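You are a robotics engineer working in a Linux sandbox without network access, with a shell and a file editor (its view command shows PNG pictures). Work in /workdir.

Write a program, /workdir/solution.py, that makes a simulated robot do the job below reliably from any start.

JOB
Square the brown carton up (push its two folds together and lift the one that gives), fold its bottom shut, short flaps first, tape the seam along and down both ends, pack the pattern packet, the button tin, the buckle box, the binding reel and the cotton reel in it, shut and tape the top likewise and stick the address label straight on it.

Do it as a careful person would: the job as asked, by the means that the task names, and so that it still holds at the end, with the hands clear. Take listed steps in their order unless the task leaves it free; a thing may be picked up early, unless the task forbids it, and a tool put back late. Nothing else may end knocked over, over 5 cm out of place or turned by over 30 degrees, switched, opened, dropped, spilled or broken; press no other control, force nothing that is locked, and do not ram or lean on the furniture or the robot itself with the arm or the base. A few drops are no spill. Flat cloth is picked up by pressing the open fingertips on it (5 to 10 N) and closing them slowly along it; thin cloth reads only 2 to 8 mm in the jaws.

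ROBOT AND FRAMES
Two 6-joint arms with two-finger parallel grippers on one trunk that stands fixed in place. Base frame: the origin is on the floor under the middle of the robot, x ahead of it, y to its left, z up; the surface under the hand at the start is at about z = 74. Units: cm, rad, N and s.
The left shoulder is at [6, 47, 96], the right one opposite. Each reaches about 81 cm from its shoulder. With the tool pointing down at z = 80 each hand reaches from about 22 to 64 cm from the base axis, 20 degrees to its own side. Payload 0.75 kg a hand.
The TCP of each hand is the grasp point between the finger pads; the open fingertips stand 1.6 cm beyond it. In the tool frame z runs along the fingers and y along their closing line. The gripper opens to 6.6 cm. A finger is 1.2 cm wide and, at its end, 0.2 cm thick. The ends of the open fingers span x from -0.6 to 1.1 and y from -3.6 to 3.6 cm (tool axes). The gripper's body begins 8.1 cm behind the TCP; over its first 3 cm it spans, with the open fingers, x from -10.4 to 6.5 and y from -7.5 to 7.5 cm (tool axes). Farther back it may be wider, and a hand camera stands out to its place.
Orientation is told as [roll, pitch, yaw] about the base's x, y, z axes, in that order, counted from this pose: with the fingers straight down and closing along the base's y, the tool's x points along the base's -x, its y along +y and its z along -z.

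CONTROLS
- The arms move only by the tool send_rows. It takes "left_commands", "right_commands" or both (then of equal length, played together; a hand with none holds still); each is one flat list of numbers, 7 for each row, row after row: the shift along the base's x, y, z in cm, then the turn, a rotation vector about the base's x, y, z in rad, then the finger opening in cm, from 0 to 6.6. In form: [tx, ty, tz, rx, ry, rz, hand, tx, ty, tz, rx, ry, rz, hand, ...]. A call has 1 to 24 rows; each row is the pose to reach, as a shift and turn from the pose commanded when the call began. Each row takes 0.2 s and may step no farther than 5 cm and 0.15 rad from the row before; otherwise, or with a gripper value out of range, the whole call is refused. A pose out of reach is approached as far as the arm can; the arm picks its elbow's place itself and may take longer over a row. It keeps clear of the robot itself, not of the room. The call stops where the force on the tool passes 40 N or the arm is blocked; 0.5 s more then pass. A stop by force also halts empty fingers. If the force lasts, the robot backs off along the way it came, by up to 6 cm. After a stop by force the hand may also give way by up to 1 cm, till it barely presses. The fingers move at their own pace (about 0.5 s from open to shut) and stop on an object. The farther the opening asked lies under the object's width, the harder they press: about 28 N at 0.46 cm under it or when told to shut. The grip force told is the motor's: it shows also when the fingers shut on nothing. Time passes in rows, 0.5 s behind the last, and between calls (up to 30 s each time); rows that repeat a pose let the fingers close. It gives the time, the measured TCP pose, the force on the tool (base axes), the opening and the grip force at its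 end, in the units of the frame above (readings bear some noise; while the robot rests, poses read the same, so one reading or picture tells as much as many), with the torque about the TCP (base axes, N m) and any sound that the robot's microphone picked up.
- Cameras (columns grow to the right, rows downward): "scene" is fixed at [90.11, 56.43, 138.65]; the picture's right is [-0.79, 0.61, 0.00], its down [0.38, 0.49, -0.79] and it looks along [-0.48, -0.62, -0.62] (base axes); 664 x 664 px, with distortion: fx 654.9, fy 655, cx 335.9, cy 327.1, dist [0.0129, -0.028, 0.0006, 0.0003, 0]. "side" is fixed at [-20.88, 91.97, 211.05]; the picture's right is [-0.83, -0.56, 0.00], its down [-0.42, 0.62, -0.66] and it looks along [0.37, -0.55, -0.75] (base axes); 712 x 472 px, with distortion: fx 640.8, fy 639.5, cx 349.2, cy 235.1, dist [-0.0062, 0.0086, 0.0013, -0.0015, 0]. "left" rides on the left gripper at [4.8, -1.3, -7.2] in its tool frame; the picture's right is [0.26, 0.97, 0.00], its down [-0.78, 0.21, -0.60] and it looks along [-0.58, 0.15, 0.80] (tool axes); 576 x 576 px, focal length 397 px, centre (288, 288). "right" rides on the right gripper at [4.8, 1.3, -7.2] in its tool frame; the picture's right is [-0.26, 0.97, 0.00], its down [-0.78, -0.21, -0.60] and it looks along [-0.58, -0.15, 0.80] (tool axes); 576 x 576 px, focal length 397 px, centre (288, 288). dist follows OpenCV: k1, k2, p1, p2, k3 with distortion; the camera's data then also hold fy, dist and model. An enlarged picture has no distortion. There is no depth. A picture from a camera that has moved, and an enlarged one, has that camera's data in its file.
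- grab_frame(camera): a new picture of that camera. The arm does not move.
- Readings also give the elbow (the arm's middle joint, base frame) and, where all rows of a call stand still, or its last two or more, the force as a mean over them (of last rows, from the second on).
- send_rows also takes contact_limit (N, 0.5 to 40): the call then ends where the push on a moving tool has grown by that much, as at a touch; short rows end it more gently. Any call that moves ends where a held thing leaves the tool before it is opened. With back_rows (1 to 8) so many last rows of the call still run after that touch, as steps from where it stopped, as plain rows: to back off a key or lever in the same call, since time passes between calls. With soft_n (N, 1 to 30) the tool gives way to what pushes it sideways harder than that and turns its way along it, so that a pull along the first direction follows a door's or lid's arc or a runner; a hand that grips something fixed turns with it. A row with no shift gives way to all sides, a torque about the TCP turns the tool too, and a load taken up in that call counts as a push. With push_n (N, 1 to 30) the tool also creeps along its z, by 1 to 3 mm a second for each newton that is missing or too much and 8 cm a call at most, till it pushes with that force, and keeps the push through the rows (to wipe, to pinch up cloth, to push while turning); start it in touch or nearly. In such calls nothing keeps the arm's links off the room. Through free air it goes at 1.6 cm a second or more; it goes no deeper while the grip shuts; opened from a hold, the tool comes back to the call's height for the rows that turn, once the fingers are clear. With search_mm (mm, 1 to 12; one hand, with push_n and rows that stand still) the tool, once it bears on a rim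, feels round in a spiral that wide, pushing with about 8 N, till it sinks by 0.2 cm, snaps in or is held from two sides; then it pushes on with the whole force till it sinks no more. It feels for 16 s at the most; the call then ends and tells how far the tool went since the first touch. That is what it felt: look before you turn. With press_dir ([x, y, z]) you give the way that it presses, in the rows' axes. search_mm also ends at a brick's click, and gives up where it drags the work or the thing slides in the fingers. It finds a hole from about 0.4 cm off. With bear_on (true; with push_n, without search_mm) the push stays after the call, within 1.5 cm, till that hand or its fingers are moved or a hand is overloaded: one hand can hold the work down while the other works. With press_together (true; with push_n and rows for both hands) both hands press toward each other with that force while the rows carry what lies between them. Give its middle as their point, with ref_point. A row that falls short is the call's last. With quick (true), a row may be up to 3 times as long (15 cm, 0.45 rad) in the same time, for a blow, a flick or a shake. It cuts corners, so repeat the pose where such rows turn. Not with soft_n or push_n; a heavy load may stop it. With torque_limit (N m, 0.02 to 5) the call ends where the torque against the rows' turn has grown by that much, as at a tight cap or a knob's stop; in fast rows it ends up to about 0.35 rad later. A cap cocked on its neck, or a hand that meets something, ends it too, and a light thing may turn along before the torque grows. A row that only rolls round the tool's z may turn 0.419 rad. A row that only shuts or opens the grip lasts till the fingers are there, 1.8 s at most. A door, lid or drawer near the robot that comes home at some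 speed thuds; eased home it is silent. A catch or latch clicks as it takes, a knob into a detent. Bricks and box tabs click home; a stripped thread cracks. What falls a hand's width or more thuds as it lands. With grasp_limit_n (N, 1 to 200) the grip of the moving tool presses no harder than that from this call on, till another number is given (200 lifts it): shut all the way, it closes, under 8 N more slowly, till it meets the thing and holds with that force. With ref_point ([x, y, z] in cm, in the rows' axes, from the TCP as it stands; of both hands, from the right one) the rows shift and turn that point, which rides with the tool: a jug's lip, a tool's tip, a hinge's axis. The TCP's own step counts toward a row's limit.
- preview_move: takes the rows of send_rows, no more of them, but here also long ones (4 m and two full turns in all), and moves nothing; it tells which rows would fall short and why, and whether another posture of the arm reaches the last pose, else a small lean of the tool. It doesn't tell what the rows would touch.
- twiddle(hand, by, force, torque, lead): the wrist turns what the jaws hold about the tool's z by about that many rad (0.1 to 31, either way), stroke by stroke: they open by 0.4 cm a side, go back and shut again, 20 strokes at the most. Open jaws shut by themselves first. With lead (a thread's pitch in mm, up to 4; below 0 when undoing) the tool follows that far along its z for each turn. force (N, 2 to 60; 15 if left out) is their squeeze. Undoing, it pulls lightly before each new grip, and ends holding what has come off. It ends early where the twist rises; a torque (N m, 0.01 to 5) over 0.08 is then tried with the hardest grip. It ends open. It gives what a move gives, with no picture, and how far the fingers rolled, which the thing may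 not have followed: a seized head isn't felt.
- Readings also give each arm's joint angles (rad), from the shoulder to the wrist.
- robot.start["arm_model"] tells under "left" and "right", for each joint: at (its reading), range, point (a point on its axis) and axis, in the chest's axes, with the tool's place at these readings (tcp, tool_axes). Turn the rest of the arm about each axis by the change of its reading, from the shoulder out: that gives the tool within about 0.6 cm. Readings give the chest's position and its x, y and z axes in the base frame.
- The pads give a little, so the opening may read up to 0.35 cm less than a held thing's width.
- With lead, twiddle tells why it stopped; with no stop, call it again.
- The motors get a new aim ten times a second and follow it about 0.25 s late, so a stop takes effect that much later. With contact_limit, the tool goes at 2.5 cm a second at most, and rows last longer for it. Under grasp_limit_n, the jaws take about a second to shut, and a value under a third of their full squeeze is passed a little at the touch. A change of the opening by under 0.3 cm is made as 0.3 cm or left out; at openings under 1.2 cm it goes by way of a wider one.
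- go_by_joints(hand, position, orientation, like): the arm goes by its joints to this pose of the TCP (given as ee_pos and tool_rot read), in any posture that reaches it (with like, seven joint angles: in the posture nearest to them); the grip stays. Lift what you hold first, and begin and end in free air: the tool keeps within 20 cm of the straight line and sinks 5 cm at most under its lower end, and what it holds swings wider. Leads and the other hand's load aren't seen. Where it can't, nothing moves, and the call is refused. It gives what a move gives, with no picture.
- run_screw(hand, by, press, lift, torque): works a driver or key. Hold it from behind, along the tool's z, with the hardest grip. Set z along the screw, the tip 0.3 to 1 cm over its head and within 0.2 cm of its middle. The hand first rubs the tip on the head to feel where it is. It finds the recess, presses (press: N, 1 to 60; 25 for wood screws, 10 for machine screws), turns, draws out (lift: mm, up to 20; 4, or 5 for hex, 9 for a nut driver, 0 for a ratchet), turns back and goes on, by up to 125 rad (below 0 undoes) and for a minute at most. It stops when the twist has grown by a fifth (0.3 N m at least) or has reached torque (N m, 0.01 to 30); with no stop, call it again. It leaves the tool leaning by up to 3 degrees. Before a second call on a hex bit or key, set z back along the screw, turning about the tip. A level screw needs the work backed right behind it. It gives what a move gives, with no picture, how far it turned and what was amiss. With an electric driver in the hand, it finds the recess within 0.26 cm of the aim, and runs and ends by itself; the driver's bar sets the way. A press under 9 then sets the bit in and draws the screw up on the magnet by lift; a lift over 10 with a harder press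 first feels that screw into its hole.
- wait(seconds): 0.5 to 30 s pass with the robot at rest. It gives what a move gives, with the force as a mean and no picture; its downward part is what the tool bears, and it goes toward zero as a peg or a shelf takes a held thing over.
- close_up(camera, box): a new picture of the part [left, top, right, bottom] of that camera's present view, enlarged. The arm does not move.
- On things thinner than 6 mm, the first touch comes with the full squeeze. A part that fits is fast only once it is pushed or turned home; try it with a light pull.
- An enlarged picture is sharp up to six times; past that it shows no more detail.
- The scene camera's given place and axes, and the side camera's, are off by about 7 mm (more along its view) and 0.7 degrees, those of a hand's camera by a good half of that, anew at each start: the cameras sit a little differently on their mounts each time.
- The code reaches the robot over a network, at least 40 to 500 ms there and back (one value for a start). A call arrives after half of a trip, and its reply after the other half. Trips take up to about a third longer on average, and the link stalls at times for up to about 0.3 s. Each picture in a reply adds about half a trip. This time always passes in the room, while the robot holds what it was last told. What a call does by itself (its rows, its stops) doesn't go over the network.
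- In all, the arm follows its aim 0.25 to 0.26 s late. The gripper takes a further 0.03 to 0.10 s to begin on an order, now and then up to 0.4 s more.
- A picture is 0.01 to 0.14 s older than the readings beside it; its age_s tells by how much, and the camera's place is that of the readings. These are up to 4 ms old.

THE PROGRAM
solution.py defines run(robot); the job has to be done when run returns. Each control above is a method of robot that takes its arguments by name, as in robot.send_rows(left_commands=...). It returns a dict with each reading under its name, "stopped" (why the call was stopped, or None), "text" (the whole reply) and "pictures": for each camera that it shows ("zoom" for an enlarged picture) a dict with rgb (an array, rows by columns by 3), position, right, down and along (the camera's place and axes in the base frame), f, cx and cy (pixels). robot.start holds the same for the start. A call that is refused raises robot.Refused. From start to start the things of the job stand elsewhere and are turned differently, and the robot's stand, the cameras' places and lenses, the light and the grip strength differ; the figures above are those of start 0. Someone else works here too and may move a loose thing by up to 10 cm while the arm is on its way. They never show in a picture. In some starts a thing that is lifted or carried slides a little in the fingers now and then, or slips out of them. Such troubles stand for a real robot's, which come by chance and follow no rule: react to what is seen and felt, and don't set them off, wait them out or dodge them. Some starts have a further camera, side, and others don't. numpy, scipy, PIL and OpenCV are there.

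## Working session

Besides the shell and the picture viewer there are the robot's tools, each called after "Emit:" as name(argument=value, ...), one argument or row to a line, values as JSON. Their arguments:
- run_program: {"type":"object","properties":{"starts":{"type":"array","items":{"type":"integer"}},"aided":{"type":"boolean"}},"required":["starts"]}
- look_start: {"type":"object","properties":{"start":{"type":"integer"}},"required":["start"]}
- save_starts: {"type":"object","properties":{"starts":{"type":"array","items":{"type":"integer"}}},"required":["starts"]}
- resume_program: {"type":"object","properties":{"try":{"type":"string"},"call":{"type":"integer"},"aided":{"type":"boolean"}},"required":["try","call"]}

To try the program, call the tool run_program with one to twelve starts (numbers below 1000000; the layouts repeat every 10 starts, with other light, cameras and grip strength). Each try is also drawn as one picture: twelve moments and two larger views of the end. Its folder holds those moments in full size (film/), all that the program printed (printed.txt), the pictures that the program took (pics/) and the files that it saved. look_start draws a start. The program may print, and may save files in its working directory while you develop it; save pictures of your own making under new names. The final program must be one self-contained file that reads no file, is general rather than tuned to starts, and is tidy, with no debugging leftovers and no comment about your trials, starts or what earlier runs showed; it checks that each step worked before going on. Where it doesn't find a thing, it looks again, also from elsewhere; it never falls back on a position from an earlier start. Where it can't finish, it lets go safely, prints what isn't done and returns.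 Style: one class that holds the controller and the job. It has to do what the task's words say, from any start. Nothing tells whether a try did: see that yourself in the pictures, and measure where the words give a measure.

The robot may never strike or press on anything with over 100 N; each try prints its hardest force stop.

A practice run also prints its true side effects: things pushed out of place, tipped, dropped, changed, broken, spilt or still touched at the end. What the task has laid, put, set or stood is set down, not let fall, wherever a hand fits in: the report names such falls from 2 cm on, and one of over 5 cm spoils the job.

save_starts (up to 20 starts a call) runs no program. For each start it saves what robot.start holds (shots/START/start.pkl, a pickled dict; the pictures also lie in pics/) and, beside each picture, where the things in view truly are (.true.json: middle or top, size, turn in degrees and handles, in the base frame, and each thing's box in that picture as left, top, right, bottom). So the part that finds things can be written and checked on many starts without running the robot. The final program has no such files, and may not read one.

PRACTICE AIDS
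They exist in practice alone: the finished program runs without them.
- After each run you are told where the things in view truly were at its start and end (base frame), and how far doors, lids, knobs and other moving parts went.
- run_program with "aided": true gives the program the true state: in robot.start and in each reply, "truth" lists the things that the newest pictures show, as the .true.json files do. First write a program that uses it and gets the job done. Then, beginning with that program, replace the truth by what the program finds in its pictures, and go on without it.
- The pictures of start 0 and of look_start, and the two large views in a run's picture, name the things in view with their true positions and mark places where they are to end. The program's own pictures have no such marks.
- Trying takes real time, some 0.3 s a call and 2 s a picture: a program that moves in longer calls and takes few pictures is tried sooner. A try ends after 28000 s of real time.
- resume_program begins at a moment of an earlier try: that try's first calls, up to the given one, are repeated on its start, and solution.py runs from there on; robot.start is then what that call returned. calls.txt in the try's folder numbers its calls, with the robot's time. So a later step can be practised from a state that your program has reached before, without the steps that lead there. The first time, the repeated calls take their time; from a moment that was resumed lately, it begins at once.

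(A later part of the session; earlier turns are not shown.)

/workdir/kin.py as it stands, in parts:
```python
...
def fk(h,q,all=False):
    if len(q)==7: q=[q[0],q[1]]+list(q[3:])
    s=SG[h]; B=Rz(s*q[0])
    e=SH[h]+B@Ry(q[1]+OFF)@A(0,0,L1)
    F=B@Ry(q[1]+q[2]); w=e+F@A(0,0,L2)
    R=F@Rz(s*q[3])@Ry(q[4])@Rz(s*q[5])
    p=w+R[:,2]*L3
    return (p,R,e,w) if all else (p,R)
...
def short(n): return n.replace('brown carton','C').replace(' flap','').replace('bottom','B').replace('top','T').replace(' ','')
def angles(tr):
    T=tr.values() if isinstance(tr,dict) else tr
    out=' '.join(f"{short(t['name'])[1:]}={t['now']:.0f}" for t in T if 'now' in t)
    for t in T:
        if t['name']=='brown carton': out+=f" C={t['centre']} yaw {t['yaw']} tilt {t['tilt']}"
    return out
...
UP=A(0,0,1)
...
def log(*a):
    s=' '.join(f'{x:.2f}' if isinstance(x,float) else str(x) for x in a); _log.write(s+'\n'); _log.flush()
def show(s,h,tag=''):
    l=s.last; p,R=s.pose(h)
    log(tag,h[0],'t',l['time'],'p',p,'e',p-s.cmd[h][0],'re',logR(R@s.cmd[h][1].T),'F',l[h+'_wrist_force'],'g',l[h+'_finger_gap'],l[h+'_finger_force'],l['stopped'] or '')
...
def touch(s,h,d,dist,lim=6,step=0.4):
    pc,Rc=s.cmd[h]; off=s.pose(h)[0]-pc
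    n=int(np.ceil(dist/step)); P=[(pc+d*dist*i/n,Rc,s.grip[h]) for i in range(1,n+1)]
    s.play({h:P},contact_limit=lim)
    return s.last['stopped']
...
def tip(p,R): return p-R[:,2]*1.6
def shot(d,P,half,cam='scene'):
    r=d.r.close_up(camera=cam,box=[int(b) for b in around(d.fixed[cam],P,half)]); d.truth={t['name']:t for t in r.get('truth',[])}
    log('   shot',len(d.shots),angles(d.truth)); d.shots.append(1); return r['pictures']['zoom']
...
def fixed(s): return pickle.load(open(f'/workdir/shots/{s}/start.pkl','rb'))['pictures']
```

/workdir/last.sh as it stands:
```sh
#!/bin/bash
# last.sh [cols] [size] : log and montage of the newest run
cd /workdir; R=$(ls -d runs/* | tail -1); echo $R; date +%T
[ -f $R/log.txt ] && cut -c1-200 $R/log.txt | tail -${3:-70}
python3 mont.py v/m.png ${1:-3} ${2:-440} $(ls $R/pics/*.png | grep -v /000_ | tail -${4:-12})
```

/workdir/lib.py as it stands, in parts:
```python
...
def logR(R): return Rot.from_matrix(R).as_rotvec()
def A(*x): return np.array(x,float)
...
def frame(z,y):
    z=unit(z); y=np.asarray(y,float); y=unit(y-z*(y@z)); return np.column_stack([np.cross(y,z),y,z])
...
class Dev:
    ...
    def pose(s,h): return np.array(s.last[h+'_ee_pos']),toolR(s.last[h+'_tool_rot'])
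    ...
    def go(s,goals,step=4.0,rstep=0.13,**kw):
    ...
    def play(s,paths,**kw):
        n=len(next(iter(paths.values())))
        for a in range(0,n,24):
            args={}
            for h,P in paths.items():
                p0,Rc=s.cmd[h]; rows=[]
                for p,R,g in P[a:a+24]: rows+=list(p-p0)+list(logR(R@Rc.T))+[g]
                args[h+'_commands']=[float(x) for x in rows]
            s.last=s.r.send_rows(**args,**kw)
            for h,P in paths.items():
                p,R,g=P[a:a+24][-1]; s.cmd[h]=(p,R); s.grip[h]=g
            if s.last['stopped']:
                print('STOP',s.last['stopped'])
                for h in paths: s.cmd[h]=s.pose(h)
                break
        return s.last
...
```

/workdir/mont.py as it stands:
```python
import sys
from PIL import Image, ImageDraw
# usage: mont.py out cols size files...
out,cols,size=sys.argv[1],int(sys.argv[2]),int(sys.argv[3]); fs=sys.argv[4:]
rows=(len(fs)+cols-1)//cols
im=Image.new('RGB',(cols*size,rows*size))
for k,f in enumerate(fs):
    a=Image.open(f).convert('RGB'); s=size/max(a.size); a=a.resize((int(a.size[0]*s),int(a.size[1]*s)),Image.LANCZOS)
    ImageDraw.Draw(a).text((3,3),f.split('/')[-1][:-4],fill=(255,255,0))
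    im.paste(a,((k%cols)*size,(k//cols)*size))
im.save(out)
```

Emit:
run_program(
  starts=[0],
  aided=true,
)

```text
start 0: the program ran to its end; ended at 37 s after 30 calls; force stops 0; side effects: none; picture: runs/005_start0/film.png
truly, at the start (base frame, cm): brown carton middle [40.7, -2.8, 74.2], turned -97.0 degrees; pattern packet middle [46.2, 17.1, 75.9], turned -180.0 degrees; brown carton inside top [36.2, -2.3, 81.8], turned -97.0 degrees; button tin middle [51.3, 26.0, 76.1], turned 176.0 degrees; buckle box middle [42.3, 26.6, 76.0], turned 168.0 degrees; binding reel middle [51.9, 34.6, 76.0], turned 176.0 degrees; cotton reel middle [42.9, 35.2, 77.4], turned 176.0 degrees; address label middle [48.9, -53.2, 82.4], turned -94.0 degrees; brown carton back bottom flap middle [30.1, -16.7, 75.1], turned to 0.0 degrees (shut 90.0, open 0.0); brown carton back wall middle [39.0, -17.7, 75.1], turned to 178.0 degrees (shut 90.0, open 0.0); brown carton front bottom flap middle [31.8, -1.8, 74.2], turned to 0.0 degrees (shut 90.0, open 0.0); brown carton left bottom flap middle [32.6, 1.6, 74.8], turned to 0.0 degrees (shut 90.0, open 0.0); brown carton left wall middle [41.1, 0.6, 74.8], turned to 2.0 degrees (shut 90.0, open 0.0); goods board middle [46.9, 27.9, 74.4], turned 176.0 degrees; brown carton back top flap middle [47.8, -18.7, 75.1], turned to 0.0 degrees (shut 90.0, open 0.0); brown carton front top flap middle [49.5, -3.9, 74.2], turned to 0.0 degrees (shut 90.0, open 0.0)
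truly, at the end (base frame, cm): brown carton middle [45.6, 3.2, 74.2], turned -95.0 degrees; pattern packet middle [47.6, 19.8, 75.9], turned -179.0 degrees; brown carton inside top [41.1, 3.6, 81.9], turned -95.0 degrees; button tin middle [52.5, 28.8, 76.1], turned 177.0 degrees; buckle box middle [43.6, 29.2, 76.0], turned 169.0 degrees; binding reel middle [52.9, 37.4, 76.0], turned 177.0 degrees; cotton reel middle [44.0, 37.7, 77.4], turned 178.0 degrees; address label middle [48.9, -53.2, 82.4], turned -94.0 degrees; brown carton left wall middle [45.9, 6.7, 74.8], turned to 2.0 degrees (shut 90.0, open 0.0); brown carton left bottom flap middle [37.4, 7.5, 74.8], turned to 0.2 degrees (shut 90.0, open 0.0); brown carton left top flap middle [54.4, 6.0, 74.8], turned to 0.2 degrees (shut 90.0, open 0.0); brown carton front bottom flap middle [36.7, 4.0, 74.2], turned to 0.0 degrees (shut 90.0, open 0.0); brown carton front top flap middle [54.4, 2.5, 74.2], turned to -0.0 degrees (shut 90.0, open 0.0); brown carton right bottom flap middle [35.5, -14.4, 74.4], turned to -0.1 degrees (shut 90.0, open 0.0); goods board middle [48.1, 30.7, 74.4], turned 177.0 degrees; brown carton right wall middle [44.0, -15.2, 74.4], turned to 2.0 degrees (shut 90.0, open 0.0)
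truly, parts that move: brown carton back bottom flap turns from 90 (shut) to 0 (open) degrees: 0 at the start, 0 to 0.5 on the way, 0.5 at the end; brown carton back wall turns from 90 (shut) to 0 (open) degrees: 178 at the start, 178 to 178 on the way, 178 at the end; brown carton front bottom flap turns from 90 (shut) to 0 (open) degrees: 0 at the start, 0 to 0 on the way, 0 at the end; brown carton left bottom flap turns from 90 (shut) to 0 (open) degrees: 0 at the start, 0 to 0.2 on the way, 0.2 at the end; brown carton left wall turns from 90 (shut) to 0 (open) degrees: 2 at the start, 2 to 2.1 on the way, 2 at the end; brown carton back top flap turns from 90 (shut) to 0 (open) degrees: 0 at the start, 0 to 0 on the way, 0 at the end; brown carton front top flap turns from 90 (shut) to 0 (open) degrees: 0 at the start, 0 to 0 on the way, -0 at the end; brown carton left top flap turns from 90 (shut) to 0 (open) degrees: 0 at the start, 0 to 0.2 on the way, 0.2 at the end
STOP stopped in row 7 (left hand): the force on the tool changed by as much as was asked; the commanded pose now lies on the row's line, as far along as the tool got
STOP stopped in row 10 (right hand): the force on the tool changed by as much as was asked; the commanded pose now lies on the row's line, as far along as the tool got
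STOP stopped in row 4 (right hand): the arm was blocked (hand on something outside); the commanded pose is now the measured one
STOP stopped in row 12 (right hand): the arm was blocked (hand on something outside); the commanded pose is now the measured one
```

```bash
cd /workdir; ./last.sh; ls runs/005*
```

```text
runs/005_start0
23:26:05
 l t 4.40 p [41.98 10.55 78.3 ] e [-0.26 -0.16  0.41] re [-0.01  0.02 -0.02] F [1.0, -1.6, 2.5] g 4.00 0.00 
stopped in row 7 (left hand): the force on the tool changed by as much as was asked; the commanded pose now lies on the row's line, as far along as the tool got
touch l t 6.50 p [41.97 10.63 76.22] e [0. 0. 0.] re [0. 0. 0.] F [1.1, -0.5, 1.3] g 4.03 0.70 stopped in row 7 (left hand): the force on the tool changed by as much as was asked; the commanded pose n
time: 6.5
left_ee_pos: [41.97, 10.63, 76.22]
left_tool_rot: [-0.03, -0.536, -1.681]
left_wrist_force: [1.1, -0.5, 1.3]
left_ft_torque: [0.04, 0.04, 0.02]
left_finger_gap: 4.03
left_finger_force: 0.7
left_joint angles: [0.609, 0.731, 0.0, 1.613, 0.784, 0.714, -1.665]
left_elbow: [26.09, 33.02, 114.3]
again l t 7.30 p [41.96 10.63 76.22] e [-0.01  0.    0.  ] re [0. 0. 0.] F [1.1, -0.4, 0.6] g 4.03 0.30 
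 r t 7.30 p [ 37.62 -30.54  78.84] e [0.11 0.29 0.79] re [0.02 0.02 0.01] F [1.3, 0.2, -0.8] g 4.00 0.20 
stopped in row 10 (right hand): the force on the tool changed by as much as was asked; the commanded pose now lies on the row's line, as far along as the tool got
touch r t 10.00 p [ 37.84 -30.42  76.09] e [0. 0. 0.] re [0. 0. 0.] F [-0.5, 0.1, -0.2] g 4.00 0.40 stopped in row 10 (right hand): the force on the tool changed by as much as was asked; the commanded
again r t 10.80 p [ 37.81 -30.42  76.1 ] e [-0.03  0.    0.01] re [0. 0. 0.] F [-0.1, -0.3, 0.6] g 4.03 0.70 
 l t 11.60 p [41.95 10.65 76.23] e [-0.02  0.02 -0.14] re [ 0. -0. -0.] F [1.6, -1.6, 0.3] g 4.00 0.30 
 r t 11.60 p [ 37.75 -30.43  76.11] e [-0.09 -0.01 -0.13] re [0. 0. 0.] F [0.3, 1.6, -2.5] g 4.03 0.30 
 l t 12.40 p [41.94 10.66 76.22] e [-0.03  0.03 -0.3 ] re [0. 0. 0.] F [1.0, -0.6, -3.0] g 4.00 0.10 
 r t 12.40 p [ 37.61 -30.45  76.1 ] e [-0.23 -0.03 -0.29] re [0.   0.01 0.01] F [2.5, 1.5, -3.5] g 4.03 0.00 
 l t 13.20 p [41.89 10.72 76.22] e [-0.08  0.09 -0.45] re [0.01 0.   0.  ] F [2.8, -2.0, -3.6] g 4.00 0.00 
 r t 13.20 p [ 37.51 -30.48  76.11] e [-0.33 -0.06 -0.43] re [-0.    0.02  0.01] F [2.3, 0.7, -4.7] g 4.00 0.50 
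   shot 0 leftwall=2 leftB=0 backwall=178 leftT=0 backB=0 backT=0 frontB=0 C=[40.7, -2.8, 74.2] yaw -97.0 tilt 0
 l t 14.50 p [41.63 10.39 76.24] e [-0.26  0.46 -0.43] re [0.01 0.01 0.  ] F [-4.1, 3.5, -0.9] g 4.00 0.20 
 r t 14.50 p [ 37.46 -30.19  76.19] e [-0.46 -0.47 -0.35] re [-0.    0.02 -0.  ] F [-3.8, -2.4, -1.7] g 4.00 0.00 
leftwall=2 leftB=0 backwall=178 leftT=0 backB=0 frontB=0 backT=0 C=[40.7, -2.8, 74.2] yaw -97.0 tilt 0
 l t 15.50 p [41.8   9.58 76.77] e [-0.01  0.34  0.1 ] re [ 0. -0.  0.] F [-5.7, 5.3, 2.2] g 4.00 0.00 
 r t 15.50 p [ 37.79 -29.44  76.43] e [-0.21 -0.41 -0.11] re [-0.    0.01 -0.  ] F [-5.2, -3.5, 1.1] g 4.00 0.00 
leftwall=2 backwall=178 leftB=0 leftT=0 backB=0 frontB=0 backT=0 frontT=0 C=[40.7, -2.7, 74.2] yaw -96.0 tilt 0
 l t 16.50 p [41.75  9.01 76.81] e [0.02 0.47 0.14] re [ 0. -0.  0.] F [-7.0, 7.2, 2.5] g 4.00 0.00 
 r t 16.50 p [ 37.72 -28.86  76.47] e [-0.36 -0.53 -0.07] re [-0.    0.01 -0.01] F [-5.7, -3.8, 2.6] g 4.00 0.20 
leftwall=2 leftB=0 leftT=0 backwall=178 frontB=0 backB=0 frontT=0 backT=0 C=[40.6, -2.2, 74.2] yaw -96.0 tilt 0
 l t 17.50 p [41.77  9.02 76.81] e [0.04 0.48 0.14] re [ 0. -0.  0.] F [-7.6, 7.6, 4.1] g 4.00 0.70 
 r t 17.50 p [ 37.93 -28.83  76.29] e [-0.23 -1.19 -0.25] re [-0.01  0.01 -0.01] F [-6.2, -9.5, 3.5] g 4.00 0.10 
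leftwall=2 leftB=0 leftT=0 backwall=178 frontB=0 frontT=0 backB=0 backT=0 C=[40.6, -2.2, 74.2] yaw -96.0 tilt 0
 l t 18.60 p [41.93  9.17 76.8 ] e [0.2  0.63 0.13] re [ 0.01 -0.01  0.  ] F [-4.9, 7.7, 5.2] g 4.03 0.40 
 r t 18.60 p [ 38.07 -28.67  76.31] e [-0.17 -1.73 -0.23] re [-0.01  0.02 -0.02] F [-5.7, -10.6, 2.5] g 4.00 0.00 
leftwall=2 leftB=0 leftT=0 backwall=178 frontB=0 frontT=0 backB=0 backT=0 C=[40.7, -2.0, 74.2] yaw -96.0 tilt 0
   shot 1 leftwall=2 leftB=0 leftT=0 backwall=178 frontB=0 frontT=0 backB=0 backT=0 C=[40.7, -2.0, 74.2] yaw -96.0 tilt 0
 r t 19.80 p [ 37.68 -28.68  76.15] e [-0.16 -0.69 -0.47] re [-0.    0.02 -0.01] F [6.4, 0.2, -4.2] g 4.00 0.30 
leftwall=2 leftB=0 leftT=0 backwall=178 frontB=0 frontT=0 backB=0 backT=0 C=[40.6, -2.0, 74.2] yaw -97.0 tilt 0
 r t 20.80 p [ 37.39 -28.62  77.06] e [-0.47 -0.79 -0.73] re [-0.01  0.03 -0.01] F [-0.5, -1.7, -5.1] g 4.00 0.20 
leftwall=2 leftB=0 leftT=0 backwall=178 frontB=0 frontT=0 backB=0 backT=0 C=[40.5, -2.1, 74.4] yaw -97.0 tilt 1
 r t 22.00 p [ 37.44 -28.39  79.05] e [-0.49 -1.24 -1.01] re [-0.02  0.03 -0.01] F [-1.6, -5.7, -5.6] g 4.00 0.10 
leftwall=2 leftB=0 leftT=0 backwall=178 frontB=0 frontT=0 backB=0 backT=0 C=[40.6, -2.1, 75.0] yaw -97.0 tilt 4
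   shot 2 leftwall=2 leftB=0 leftT=0 backwall=178 frontB=0 frontT=0 backB=0 backT=0 C=[40.6, -2.1, 75.0] yaw -97.0 tilt 4
 r t 23.60 p [ 37.87 -27.68  81.85] e [-0.27 -2.32 -1.34] re [-0.03  0.04 -0.01] F [-1.6, -11.0, -4.3] g 4.00 0.10 
leftwall=2 leftB=0 leftT=0 backwall=178 frontB=0 frontT=0 backB=0 backT=0 C=[40.9, -1.7, 75.9] yaw -97.0 tilt 9
 r t 25.00 p [ 38.92 -26.44  84.29] e [ 0.49 -3.71 -1.5 ] re [-0.05  0.04 -0.03] F [-2.4, -19.1, -1.5] g 4.00 0.10 
leftwall=2 leftB=0 leftT=0 backwall=178 frontB=0 frontT=0 backB=0 backT=0 C=[41.7, -0.8, 76.6] yaw -96.0 tilt 13
   shot 3 leftwall=2 leftB=0 leftT=0 backwall=178 frontB=0 frontT=0 backB=0 backT=0 C=[41.7, -0.8, 76.6] yaw -96.0 tilt 13
 r t 26.60 p [ 40.81 -24.93  86.9 ] e [ 2.   -5.48 -0.78] re [-0.07  0.02 -0.06] F [-8.8, -31.4, 6.3] g 3.96 0.10 
leftwall=2 leftB=0 leftT=0 backwall=178 frontB=0 frontT=0 backB=0 backT=0 C=[42.9, 0.3, 77.3] yaw -94.0 tilt 17
 r t 28.00 p [ 42.26 -24.29  87.31] e [0. 0. 0.] re [0. 0. 0.] F [5.3, 2.2, -0.4] g 4.00 0.00 stopped in row 4 (right hand): the arm was blocked (hand on something outside); the commanded pose is now 
leftwall=2 leftB=0 leftT=0 backwall=178 frontB=0 frontT=0 backB=0 backT=0 C=[43.9, 1.1, 77.5] yaw -93.0 tilt 17
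 r t 31.10 p [ 43.6  -20.96  88.34] e [0. 0. 0.] re [0. 0. 0.] F [4.4, 0.9, 1.1] g 4.00 0.10 stopped in row 12 (right hand): the arm was blocked (hand on something outside); the commanded pose is now 
leftwall=2 leftB=0 leftT=0 backwall=178 frontB=0 frontT=0 backB=0 backT=0 C=[45.8, 4.1, 77.7] yaw -94.0 tilt 19
   shot 4 leftwall=2 leftB=0 leftT=0 backwall=178 frontB=0 frontT=0 backB=0 backT=0 C=[45.8, 4.1, 77.7] yaw -94.0 tilt 19
 r t 33.10 p [ 38.73 -22.03  88.9 ] e [ 0.22  0.06 -0.05] re [-0.    0.   -0.01] F [7.0, 2.9, -1.1] g 4.00 0.00 
leftwall=2 leftB=0 leftT=0 frontB=0 frontT=-0 backB=0 backwall=178 C=[45.6, 3.2, 74.2] yaw -95.0 tilt 0
leftwall=2 leftB=0 leftT=0 frontB=0 frontT=-0 backB=0 backwall=178 C=[45.6, 3.2, 74.2] yaw -95.0 tilt 0
   shot 5 leftwall=2 leftB=0 leftT=0 frontB=0 frontT=-0 backB=0 backwall=178 C=[45.6, 3.2, 74.2] yaw -95.0 tilt 0
calls.txt
film
film.png
log.txt
pics
printed.txt
solution.py
```

View /workdir/v/m.png

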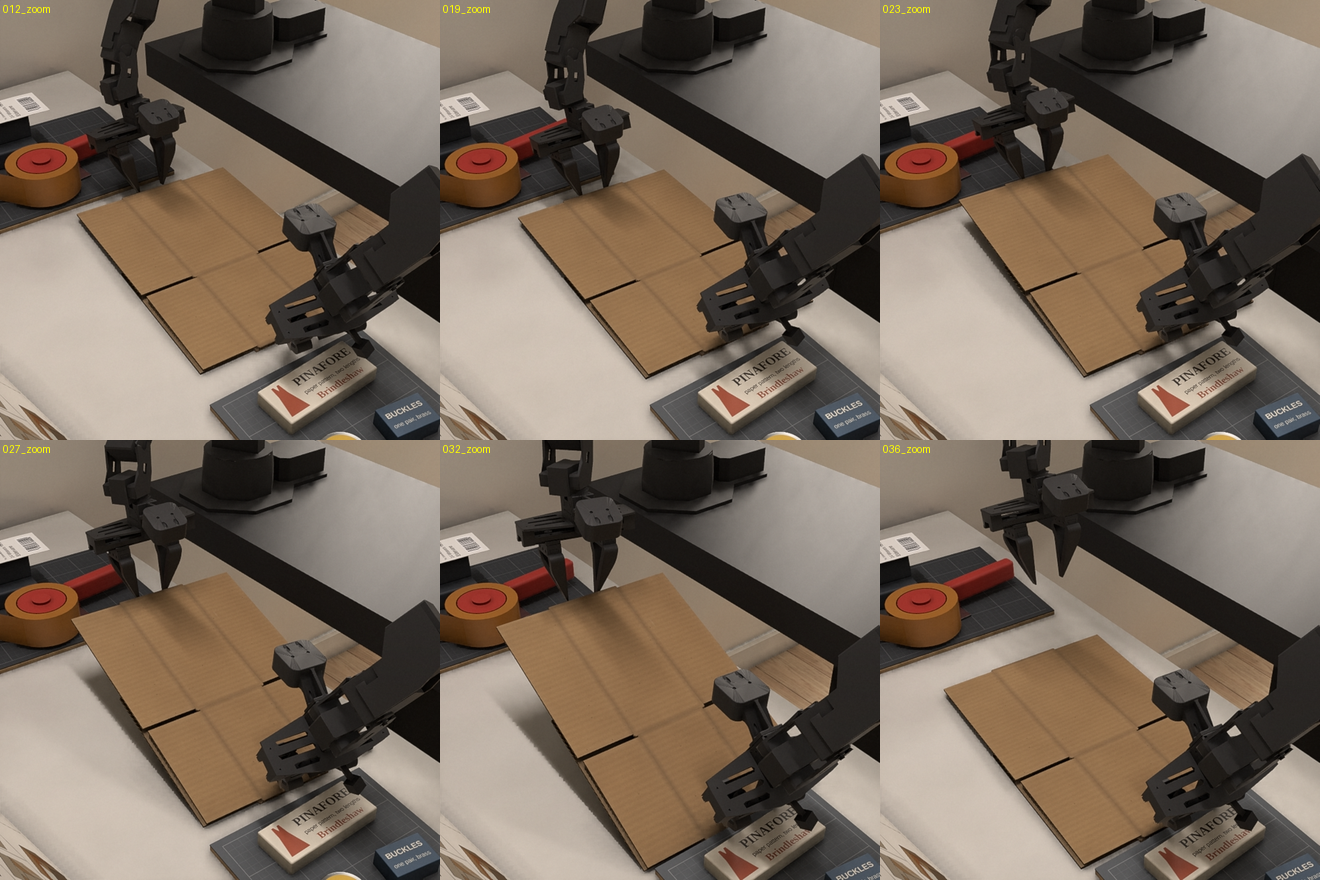

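```bash
cd /workdir; cat > exp.py <<'EOF'
def run(robot):
    d=Dev(robot); d.fixed=fixed(3)
    T={t['name']:t for t in robot.start['truth']}
    C=np.array(T['brown carton']['centre']); a=0
    w=A(np.cos(a),np.sin(a),0); v=A(-w[1],w[0],0); up=UP
    C[2]=74
    d.shot(C+v*11+w*5,5); d.shot(C+v*11+w*10,5)
    for tl,tr,g in ((0,0,4),(15,5,0)):
        tl=np.radians(tl); RL=frame(-v*np.sin(tl)-up*np.cos(tl),w)
        tr=np.radians(tr); RR=frame(v*np.sin(tr)-up*np.cos(tr),-w)
        pl=C+v*13; pr=C-v*28
        d.go({'left':(tip(pl+up*10,RL),RL,g),'right':(tip(pr+up*10,RR),RR,g)})
        d.go({'left':(tip(pl+up*2,RL),RL,g),'right':(tip(pr+up*2,RR),RR,g)})
        for h in ('left','right'):
            d.touch(h,-up,4,lim=5); d.show(h,'touch')
        for k in range(9):
            s=1.2 if k==0 else 0.7
            d.go({'left':(d.cmd['left'][0]-v*s,None,None),'right':(d.cmd['right'][0]+v*s,None,None)},step=0.4); d.show('left'); d.show('right'); log(angles(d.last['truth']))
            if d.last['stopped'] or max(abs(d.last[h+'_wrist_force'][1]) for h in ('left','right'))>33: break
        d.shot(C-v*7+up*5,30)
        d.go({'left':(d.pose('left')[0]+v*2,None,None),'right':(d.pose('right')[0]-v*2,None,None)})
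        d.go({'left':(d.pose('left')[0]+up*8,None,None),'right':(d.pose('right')[0]+up*8,None,None)})
        d.shot(C-v*7+up*5,30); C[:2]=d.truth['brown carton']['centre'][:2]
EOF
sed -i "s/print('STOP',s.last\['stopped'\])/pass/" base.py
cat base.py kin.py > lib.py; cat lib.py exp.py > solution.py
```

```text
(no output)
```

Emit:
run_program(
  starts=[3],
  aided=true,
)

```text
start 3: the program ran to its end; ended at 45 s after 35 calls; force stops 1, the hardest at 40 N; side effects: none; picture: runs/006_start3/film.png
truly, at the start (base frame, cm): brown carton middle [43.0, 3.5, 74.2], turned -90.0 degrees; pattern packet middle [67.8, 29.9, 75.9], turned -129.0 degrees; brown carton inside top [38.5, 3.5, 81.8], turned -90.0 degrees; button tin middle [64.1, 39.5, 76.1], turned -133.0 degrees; buckle box middle [58.0, 32.9, 76.0], turned -141.0 degrees; binding reel middle [57.8, 45.4, 76.0], turned -133.0 degrees; cotton reel middle [51.7, 38.8, 77.4], turned -133.0 degrees; address label middle [47.5, -45.8, 82.4], turned -90.0 degrees; brown carton back bottom flap middle [34.1, -11.5, 75.1], turned to 0.0 degrees (shut 90.0, open 0.0); brown carton back wall middle [43.0, -11.5, 75.1], turned to 178.0 degrees (shut 90.0, open 0.0); brown carton front bottom flap middle [34.1, 3.5, 74.2], turned to 0.0 degrees (shut 90.0, open 0.0); brown carton left bottom flap middle [34.5, 7.0, 74.8], turned to 0.0 degrees (shut 90.0, open 0.0); brown carton left wall middle [43.0, 7.0, 74.8], turned to 2.0 degrees (shut 90.0, open 0.0); brown carton back top flap middle [51.9, -11.5, 75.1], turned to 0.0 degrees (shut 90.0, open 0.0); brown carton front top flap middle [51.9, 3.5, 74.2], turned to 0.0 degrees (shut 90.0, open 0.0); brown carton left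 top flap middle [51.5, 7.0, 74.8], turned to 0.0 degrees (shut 90.0, open 0.0)
truly, at the end (base frame, cm): brown carton middle [47.0, 3.3, 74.2], turned -90.0 degrees; pattern packet middle [67.8, 29.9, 75.9], turned -129.0 degrees; brown carton inside top [42.5, 3.3, 81.8], turned -90.0 degrees; button tin middle [64.1, 39.5, 76.1], turned -133.0 degrees; buckle box middle [58.0, 32.9, 76.0], turned -141.0 degrees; binding reel middle [57.8, 45.4, 76.0], turned -133.0 degrees; cotton reel middle [51.7, 38.8, 77.4], turned -133.0 degrees; address label middle [47.5, -45.8, 82.4], turned -90.0 degrees; red tape gun middle [44.5, -34.1, 77.8], turned 7.0 degrees; brown carton left wall middle [47.0, 6.8, 74.8], turned to 2.0 degrees (shut 90.0, open 0.0); brown carton right wall middle [47.0, -15.2, 74.4], turned to 2.0 degrees (shut 90.0, open 0.0); brown carton left top flap middle [55.5, 6.8, 74.8], turned to 0.0 degrees (shut 90.0, open 0.0); brown carton left bottom flap middle [38.5, 6.8, 74.8], turned to 0.0 degrees (shut 90.0, open 0.0); brown carton right bottom flap middle [38.5, -15.2, 74.4], turned to -0.0 degrees (shut 90.0, open 0.0); brown carton back wall middle [47.0, -11.7, 75.1], turned to 178.0 degrees (shut 90.0, open 0.0); brown carton right top flap middle [55.5, -15.2, 74.4], turned to 0.0 degrees (shut 90.0, open 0.0)
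truly, parts that move: brown carton back bottom flap turns from 90 (shut) to 0 (open) degrees: 0 at the start, 0 to 0 on the way, 0 at the end; brown carton back wall turns from 90 (shut) to 0 (open) degrees: 178 at the start, 178 to 178 on the way, 178 at the end; brown carton front bottom flap turns from 90 (shut) to 0 (open) degrees: 0 at the start, 0 to 0.1 on the way, 0.1 at the end; brown carton left bottom flap turns from 90 (shut) to 0 (open) degrees: 0 at the start, 0 to 0 on the way, 0 at the end; brown carton left wall turns from 90 (shut) to 0 (open) degrees: 2 at the start, 2 to 2 on the way, 2 at the end; brown carton back top flap turns from 90 (shut) to 0 (open) degrees: 0 at the start, 0 to 0 on the way, 0 at the end; brown carton front top flap turns from 90 (shut) to 0 (open) degrees: 0 at the start, 0 to 0.1 on the way, 0.1 at the end; brown carton left top flap turns from 90 (shut) to 0 (open) degrees: 0 at the start, 0 to 0 on the way, 0 at the end
```

```bash
cd /workdir; ./last.sh | sed 's/re \[[^]]*\]//; s/leftB.*C=/C=/'
```

```text
runs/006_start3
23:30:16
   shot 0 backB=0 backwall=178 frontB=0 C=[43.0, 3.5, 74.2] yaw -90.0 tilt 0
   shot 1 backB=0 backwall=178 frontB=0 C=[43.0, 3.5, 74.2] yaw -90.0 tilt 0
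touch l t 7.60 p [42.82 16.58 75.61] e [0. 0. 0.]  F [1.9, -0.8, 1.7] g 3.95 0.10 stopped in row 8 (left hand): the force on the tool changed by as much as was asked; the commanded pose n
touch r t 10.30 p [ 43.03 -24.09  75.94] e [0. 0. 0.]  F [0.2, 0.4, -1.2] g 4.00 0.10 stopped in row 10 (right hand): the force on the tool changed by as much as was asked; the commanded 
 l t 11.60 p [42.85 15.54 75.85] e [0.03 0.16 0.24]  F [-7.1, 6.9, 2.1] g 4.00 0.10 
 r t 11.60 p [ 43.03 -23.27  76.38] e [ 0.   -0.38  0.44]  F [-5.8, -3.7, 1.5] g 4.00 0.10 
leftwall=2 C=[43.0, 3.5, 74.2] yaw -90.0 tilt 0
 l t 12.80 p [42.99 15.31 75.78] e [0.17 0.63 0.17]  F [-6.6, 8.1, 3.0] g 4.00 0.40 
 r t 12.80 p [ 43.23 -23.03  76.35] e [ 0.2  -0.84  0.41]  F [-6.6, -7.1, 2.5] g 4.00 0.10 
leftwall=2 backwall=178 leftT=0 C=[42.9, 3.6, 74.2] yaw -89.0 tilt 0
 l t 14.00 p [43.15 15.27 75.74] e [0.33 1.29 0.13]  F [-9.3, 13.4, 6.8] g 4.05 1.30 
 r t 14.00 p [ 43.49 -22.99  76.34] e [ 0.46 -1.5   0.4 ]  F [-7.2, -9.8, 6.5] g 3.98 0.10 
leftwall=2 backwall=178 leftT=0 C=[43.0, 3.5, 74.2] yaw -89.0 tilt 0
 l t 15.20 p [43.38 15.21 75.72] e [0.56 1.93 0.11]  F [-12.6, 18.7, 9.3] g 4.05 2.20 
 r t 15.20 p [ 43.78 -22.99  76.32] e [ 0.75 -2.2   0.38]  F [-7.6, -14.1, 7.7] g 3.98 0.10 
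leftwall=2 backwall=178 leftT=0 C=[43.2, 3.5, 74.2] yaw -89.0 tilt 0
 l t 16.30 p [43.59 15.14 75.7 ] e [0.77 2.56 0.09]  F [-14.5, 22.6, 11.2] g 4.08 2.90 
 r t 16.30 p [ 44.1  -23.01  76.34] e [ 1.07 -2.92  0.4 ]  F [-6.4, -17.7, 8.5] g 4.00 0.10 
leftwall=2 backwall=178 leftT=0 C=[43.5, 3.4, 74.2] yaw -89.0 tilt 0
 l t 17.40 p [43.84 15.09 75.69] e [1.02 3.21 0.08]  F [-16.0, 25.6, 14.3] g 4.10 3.10 
 r t 17.40 p [ 44.37 -23.04  76.32] e [ 1.34 -3.65  0.38]  F [-9.8, -21.6, 11.8] g 4.00 0.00 
leftwall=2 backwall=178 leftT=0 C=[43.7, 3.4, 74.2] yaw -89.0 tilt 0
 l t 18.60 p [44.17 15.02 75.69] e [1.35 3.84 0.08]  F [-17.3, 30.8, 16.4] g 4.10 3.70 
 r t 18.60 p [ 44.62 -23.07  76.33] e [ 1.59 -4.38  0.39]  F [-10.0, -24.6, 11.7] g 4.00 0.10 
leftwall=2 backwall=178 leftT=0 C=[44.0, 3.3, 74.2] yaw -89.0 tilt 0
 l t 20.00 p [44.51 15.01 75.7 ] e [0. 0. 0.]  F [5.8, -3.6, 1.4] g 4.03 0.40 stopped in row 2 (left hand): the force on the tool passed its limit at 40 N (the readings are from after the
 r t 20.00 p [ 44.96 -23.15  76.28] e [0. 0. 0.]  F [4.5, 3.3, 2.0] g 4.00 0.30 stopped in row 2 (left hand): the force on the tool passed its limit at 40 N (the readings are from after t
leftwall=2 backwall=178 leftT=0 C=[44.4, 3.3, 74.2] yaw -89.0 tilt 0
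   shot 2 leftwall=2 backwall=178 leftT=0 C=[44.4, 3.3, 74.2] yaw -89.0 tilt 0
   shot 3 leftwall=2 C=[44.4, 3.3, 74.2] yaw -89.0 tilt 0
touch l t 28.50 p [44.67 16.46 75.64] e [0. 0. 0.]  F [1.6, -0.7, 2.9] g 0.00 26.10 stopped in row 9 (left hand): the force on the tool changed by as much as was asked; the commanded pose
touch r t 31.00 p [ 44.85 -24.16  76.17] e [0. 0. 0.]  F [2.9, 2.4, -2.7] g 0.00 26.10 stopped in row 9 (right hand): the force on the tool changed by as much as was asked; the commanded 
 l t 32.40 p [44.67 15.5  75.88] e [0.   0.24 0.24]  F [-6.9, 6.1, 1.1] g 0.00 26.00 
 r t 32.40 p [ 44.83 -23.38  76.51] e [-0.02 -0.42  0.34]  F [-5.6, -4.6, 2.2] g 0.00 25.70 
leftwall=2 backwall=178 leftT=0 C=[44.4, 3.3, 74.2] yaw -89.0 tilt 0
 l t 33.60 p [44.79 15.19 75.78] e [0.12 0.63 0.14]  F [-7.6, 7.0, 2.3] g 0.00 25.90 
 r t 33.60 p [ 44.96 -23.17  76.45] e [ 0.11 -0.91  0.28]  F [-6.7, -7.2, 2.9] g 0.00 25.50 
leftwall=2 leftT=0 backwall=178 C=[44.4, 3.4, 74.2] yaw -89.0 tilt 0
 l t 34.70 p [45.05 15.17 75.69] e [0.38 1.31 0.05]  F [-9.3, 12.6, 5.3] g 0.00 25.70 
 r t 34.70 p [ 45.25 -23.15  76.47] e [ 0.4  -1.59  0.3 ]  F [-8.3, -10.2, 5.6] g 0.00 25.50 
leftwall=2 leftT=0 backwall=178 C=[44.7, 3.4, 74.2] yaw -89.0 tilt 0
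 l t 35.90 p [45.4  15.15 75.63] e [ 0.73  1.99 -0.01]  F [-10.7, 14.7, 6.6] g 0.00 25.90 
 r t 35.90 p [ 45.48 -23.16  76.52] e [ 0.63 -2.3   0.35]  F [-9.4, -13.8, 7.6] g 0.00 25.70 
leftwall=2 leftT=0 backwall=178 C=[45.0, 3.4, 74.2] yaw -89.0 tilt 0
 l t 37.00 p [45.81 15.13 75.62] e [ 1.14  2.67 -0.02]  F [-12.3, 19.9, 8.5] g 0.00 26.00 
 r t 37.00 p [ 45.69 -23.17  76.5 ] e [ 0.84 -3.01  0.33]  F [-10.5, -17.9, 10.5] g 0.00 25.40 
leftwall=2 leftT=0 backwall=178 C=[45.3, 3.3, 74.2] yaw -89.0 tilt 0
 l t 38.20 p [46.23 15.1  75.63] e [ 1.56  3.34 -0.01]  F [-11.5, 22.1, 11.1] g 0.00 26.40 
 r t 38.20 p [ 45.93 -23.2   76.5 ] e [ 1.08 -3.74  0.33]  F [-11.3, -20.6, 11.9] g 0.00 26.10 
leftwall=2 leftT=0 backwall=178 C=[45.7, 3.3, 74.2] yaw -89.0 tilt 0
 l t 39.30 p [46.66 15.09 75.6 ] e [ 1.99  4.03 -0.04]  F [-13.3, 26.2, 12.9] g 0.00 26.10 
 r t 39.30 p [ 46.19 -23.17  76.48] e [ 1.34 -4.41  0.31]  F [-13.1, -23.6, 15.1] g 0.00 25.60 
leftwall=2 leftT=0 backwall=178 C=[46.0, 3.3, 74.2] yaw -89.0 tilt 0
 l t 40.50 p [47.27 15.11 75.61] e [ 2.6   4.75 -0.03]  F [-14.7, 30.4, 14.6] g 0.00 26.00 
 r t 40.50 p [ 46.59 -23.15  76.48] e [ 1.74 -5.09  0.31]  F [-15.0, -28.2, 16.0] g 0.00 26.10 
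leftwall=2 leftT=0 backwall=178 C=[46.6, 3.3, 74.2] yaw -90.0 tilt 0
 l t 41.60 p [47.8 15.1 75.6] e [ 3.13  5.44 -0.04]  F [-15.1, 32.9, 15.3] g 0.00 25.10 
 r t 41.60 p [ 46.83 -23.13  76.49] e [ 1.98 -5.77  0.32]  F [-15.2, -31.1, 17.6] g 0.00 25.60 
leftwall=2 leftT=0 backwall=178 C=[47.0, 3.3, 74.2] yaw -90.0 tilt 0
   shot 4 leftwall=2 leftT=0 backwall=178 C=[47.0, 3.3, 74.2] yaw -90.0 tilt 0
   shot 5 leftwall=2 leftT=0 C=[47.0, 3.3, 74.2] yaw -90.0 tilt 0
```

View /workdir/v/m.png

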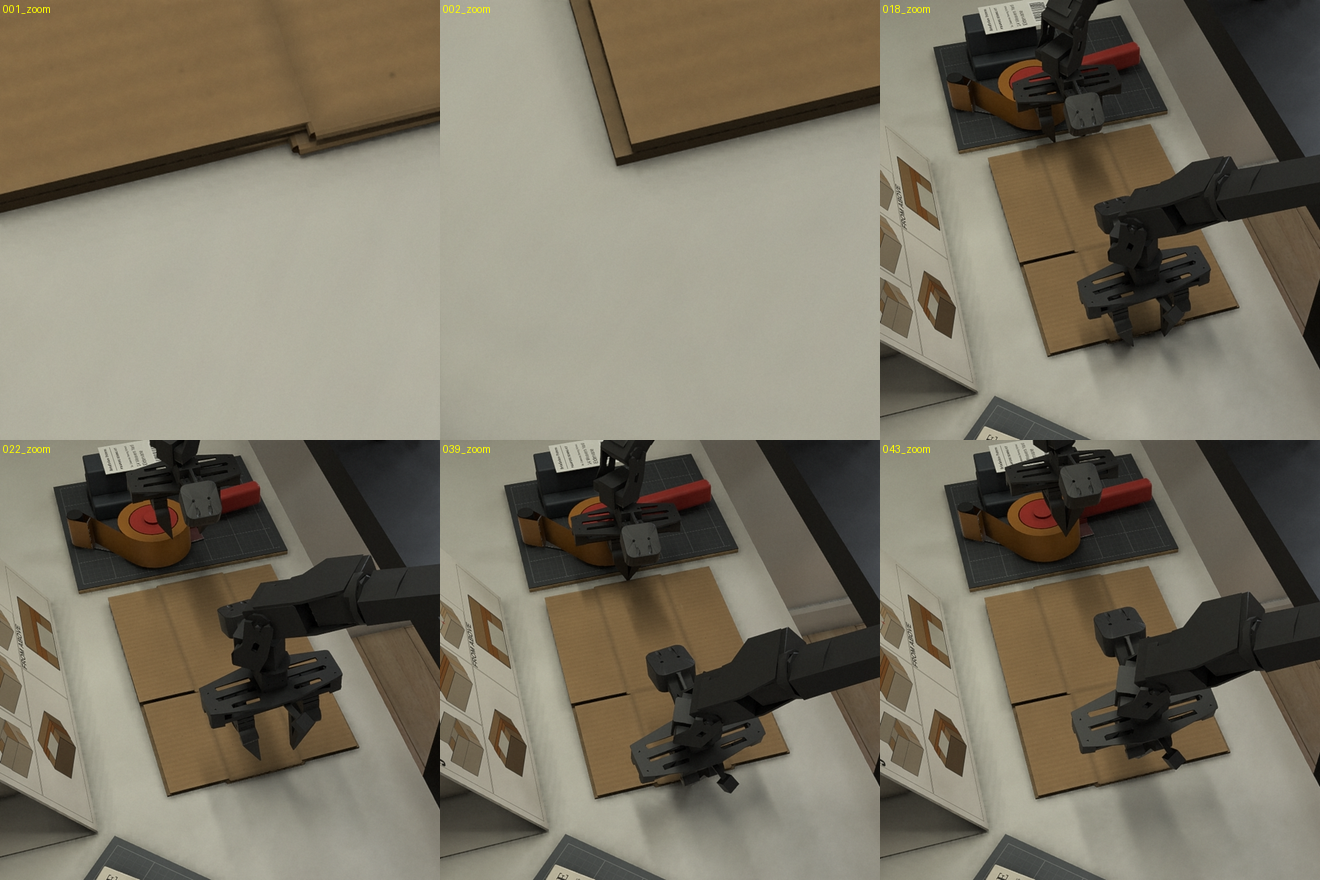

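```bash
cd /workdir; cat >> kin.py <<'EOF'
REC=[]
_play=Dev.play
def play(s,paths,**kw):
    r=_play(s,paths,**kw)
    REC.append(({k:v for k,v in r.items() if k not in ('pictures',)},{h:(s.cmd[h][0].copy(),s.cmd[h][1].copy()) for h in s.cmd}))
    pickle.dump(REC,open('rec.pkl','wb'))
    return r
Dev.play=play
def jac(h,q):
    if len(q)==7: q=[q[0],q[1]]+list(q[3:])
    q=np.array(q,float); p,R=fk(h,q); J=np.zeros((6,6))
    for i in range(6):
        e=np.zeros(6); e[i]=1e-5; p2,R2=fk(h,q+e); J[:3,i]=(p2-p)/1e-5; J[3:,i]=logR(R2@R.T)/1e-5
    return J
def show(s,h,tag=''):
    l=s.last; p,R=s.pose(h)
    log(tag,h[0],'t',round(l['time']),'p',p,'e',p-s.cmd[h][0],'F',np.round(l[h+'_wrist_force']).astype(int),'g',l[h+'_finger_gap'],(l['stopped'] or '').split('):')[-1][:30])
Dev.show=show
def angles(tr):
    T=tr.values() if isinstance(tr,dict) else tr
    T={short(t['name'])[1:]:t for t in T if t['name'].startswith('brown')}
    out=''
    for n in ('rightwall','leftwall','backwall'):
        if n in T: out+=f"th={T[n]['now'] if n!='backwall' else 180-T[n]['now']:.1f}"; break
    for e in 'BT':
        out+=' '+e+'['+' '.join(f"{n[0]}{T[n+e]['now']:.0f}" for n in ('front','back','left','right') if n+e in T)+']'
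    if '' in T: t=T['']; out+=f" C={t['centre']} yaw {t['yaw']} tilt {t['tilt']}"
    return out
EOF
cat > exp.py <<'EOF'
def run(robot):
    d=Dev(robot); d.fixed=fixed(3)
    T={t['name']:t for t in robot.start['truth']}
    C=np.array(T['brown carton']['centre']); a=0
    w=A(np.cos(a),np.sin(a),0); v=A(-w[1],w[0],0); up=UP
    C[2]=74
    for tl,tr,g in ((0,35,4),):
        tl=np.radians(tl); RL=frame(-v*np.sin(tl)-up*np.cos(tl),w)
        tr=np.radians(tr); RR=frame(v*np.sin(tr)-up*np.cos(tr),-w)
        pl=C+v*13; pr=C-v*27.5
        d.go({'left':(tip(pl+up*10,RL),RL,g),'right':(tip(pr+up*10,RR),RR,g)})
        d.go({'left':(tip(pl+up*2,RL),RL,g),'right':(tip(pr+up*2,RR),RR,g)})
        for h in ('left','right'):
            d.touch(h,-up,4,lim=5); d.show(h,'touch')
        d.shot(C-v*26+up*2,12)
        for k in range(4):
            s=1.2 if k==0 else 0.7
            d.go({'left':(d.cmd['left'][0]-v*s-w*0.3*(k>0),None,None),'right':(d.cmd['right'][0]+v*s-w*0.3*(k>0),None,None)},step=0.4); d.show('left'); d.show('right'); log(angles(d.last['truth']))
        d.shot(C-v*7+up*5,30)
        for k in range(4):
            d.go({'right':(d.cmd['right'][0]+up*1.0,None,None)},step=0.4); d.show('right'); log(angles(d.last['truth']))
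        d.shot(C-v*7+up*5,30)
        for k in range(4):
            s=0.7
            d.go({'left':(d.cmd['left'][0]-v*s-w*0.3,None,None),'right':(d.cmd['right'][0]+v*s-w*0.3,None,None)},step=0.4); d.show('left'); d.show('right'); log(angles(d.last['truth']))
            if d.last['stopped'] or max(abs(d.last[h+'_wrist_force'][1]) for h in ('left','right'))>33: break
        d.shot(C-v*7+up*5,30)
        d.shot(C-v*26+up*2,12)
        d.shot(C+v*11+up*2,12)
EOF
cat base.py kin.py > lib.py; cat lib.py exp.py > solution.py
```

```text
(no output)
```

Emit:
run_program(
  starts=[3],
  aided=true,
)

```text
start 3: the program ran to its end; ended at 26 s after 22 calls; force stops 0; side effects: kit carton is still touched; kit carton left is still touched; picture: runs/007_start3/film.png
truly, at the start (base frame, cm): brown carton middle [43.0, 3.5, 74.2], turned -90.0 degrees; pattern packet middle [67.8, 29.9, 75.9], turned -129.0 degrees; brown carton inside top [38.5, 3.5, 81.8], turned -90.0 degrees; button tin middle [64.1, 39.5, 76.1], turned -133.0 degrees; buckle box middle [58.0, 32.9, 76.0], turned -141.0 degrees; binding reel middle [57.8, 45.4, 76.0], turned -133.0 degrees; cotton reel middle [51.7, 38.8, 77.4], turned -133.0 degrees; address label middle [47.5, -45.8, 82.4], turned -90.0 degrees; brown carton back bottom flap middle [34.1, -11.5, 75.1], turned to 0.0 degrees (shut 90.0, open 0.0); brown carton back wall middle [43.0, -11.5, 75.1], turned to 178.0 degrees (shut 90.0, open 0.0); brown carton front bottom flap middle [34.1, 3.5, 74.2], turned to 0.0 degrees (shut 90.0, open 0.0); brown carton left bottom flap middle [34.5, 7.0, 74.8], turned to 0.0 degrees (shut 90.0, open 0.0); brown carton left wall middle [43.0, 7.0, 74.8],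 turned to 2.0 degrees (shut 90.0, open 0.0); brown carton back top flap middle [51.9, -11.5, 75.1], turned to 0.0 degrees (shut 90.0, open 0.0); brown carton front top flap middle [51.9, 3.5, 74.2], turned to 0.0 degrees (shut 90.0, open 0.0); brown carton left top flap middle [51.5, 7.0, 74.8], turned to 0.0 degrees (shut 90.0, open 0.0)
truly, at the end (base frame, cm): brown carton middle [42.7, 0.8, 74.2], turned -87.0 degrees; pattern packet middle [67.8, 29.9, 75.9], turned -129.0 degrees; brown carton inside top [38.2, 0.5, 81.8], turned -87.0 degrees; button tin middle [64.1, 39.5, 76.1], turned -133.0 degrees; buckle box middle [58.0, 32.9, 76.0], turned -141.0 degrees; binding reel middle [57.8, 45.4, 76.0], turned -133.0 degrees; cotton reel middle [51.7, 38.8, 77.4], turned -133.0 degrees; address label middle [47.5, -45.8, 82.4], turned -90.0 degrees; brown carton left wall middle [42.5, 4.3, 74.8], turned to 2.0 degrees (shut 90.0, open 0.0); brown carton back wall middle [43.5, -14.2, 75.1], turned to 178.0 degrees (shut 90.0, open 0.0); brown carton back bottom flap middle [34.6, -14.7, 75.1], turned to 0.0 degrees (shut 90.0, open 0.0); brown carton left bottom flap middle [34.0, 3.8, 74.8], turned to 0.0 degrees (shut 90.0, open 0.0); brown carton left top flap middle [51.0, 4.7, 74.8], turned to 0.0 degrees (shut 90.0, open 0.0); brown carton front bottom flap middle [33.8, 0.3, 74.2], turned to 0.0 degrees (shut 90.0, open 0.0); brown carton front top flap middle [51.6, 1.2, 74.2], turned to 0.0 degrees (shut 90.0, open 0.0); brown carton back top flap middle [52.3, -13.8, 75.1], turned to 0.0 degrees (shut 90.0, open 0.0)
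truly, parts that move: brown carton back bottom flap turns from 90 (shut) to 0 (open) degrees: 0 at the start, 0 to 0 on the way, 0 at the end; brown carton back wall turns from 90 (shut) to 0 (open) degrees: 178 at the start, 178 to 178 on the way, 178 at the end; brown carton front bottom flap turns from 90 (shut) to 0 (open) degrees: 0 at the start, 0 to 0 on the way, 0 at the end; brown carton left bottom flap turns from 90 (shut) to 0 (open) degrees: 0 at the start, 0 to 0 on the way, 0 at the end; brown carton left wall turns from 90 (shut) to 0 (open) degrees: 2 at the start, 2 to 2 on the way, 2 at the end; brown carton back top flap turns from 90 (shut) to 0 (open) degrees: 0 at the start, 0 to 0 on the way, 0 at the end; brown carton front top flap turns from 90 (shut) to 0 (open) degrees: 0 at the start, 0 to 0 on the way, 0 at the end; brown carton left top flap turns from 90 (shut) to 0 (open) degrees: 0 at the start, 0 to 0 on the way, 0 at the end
```

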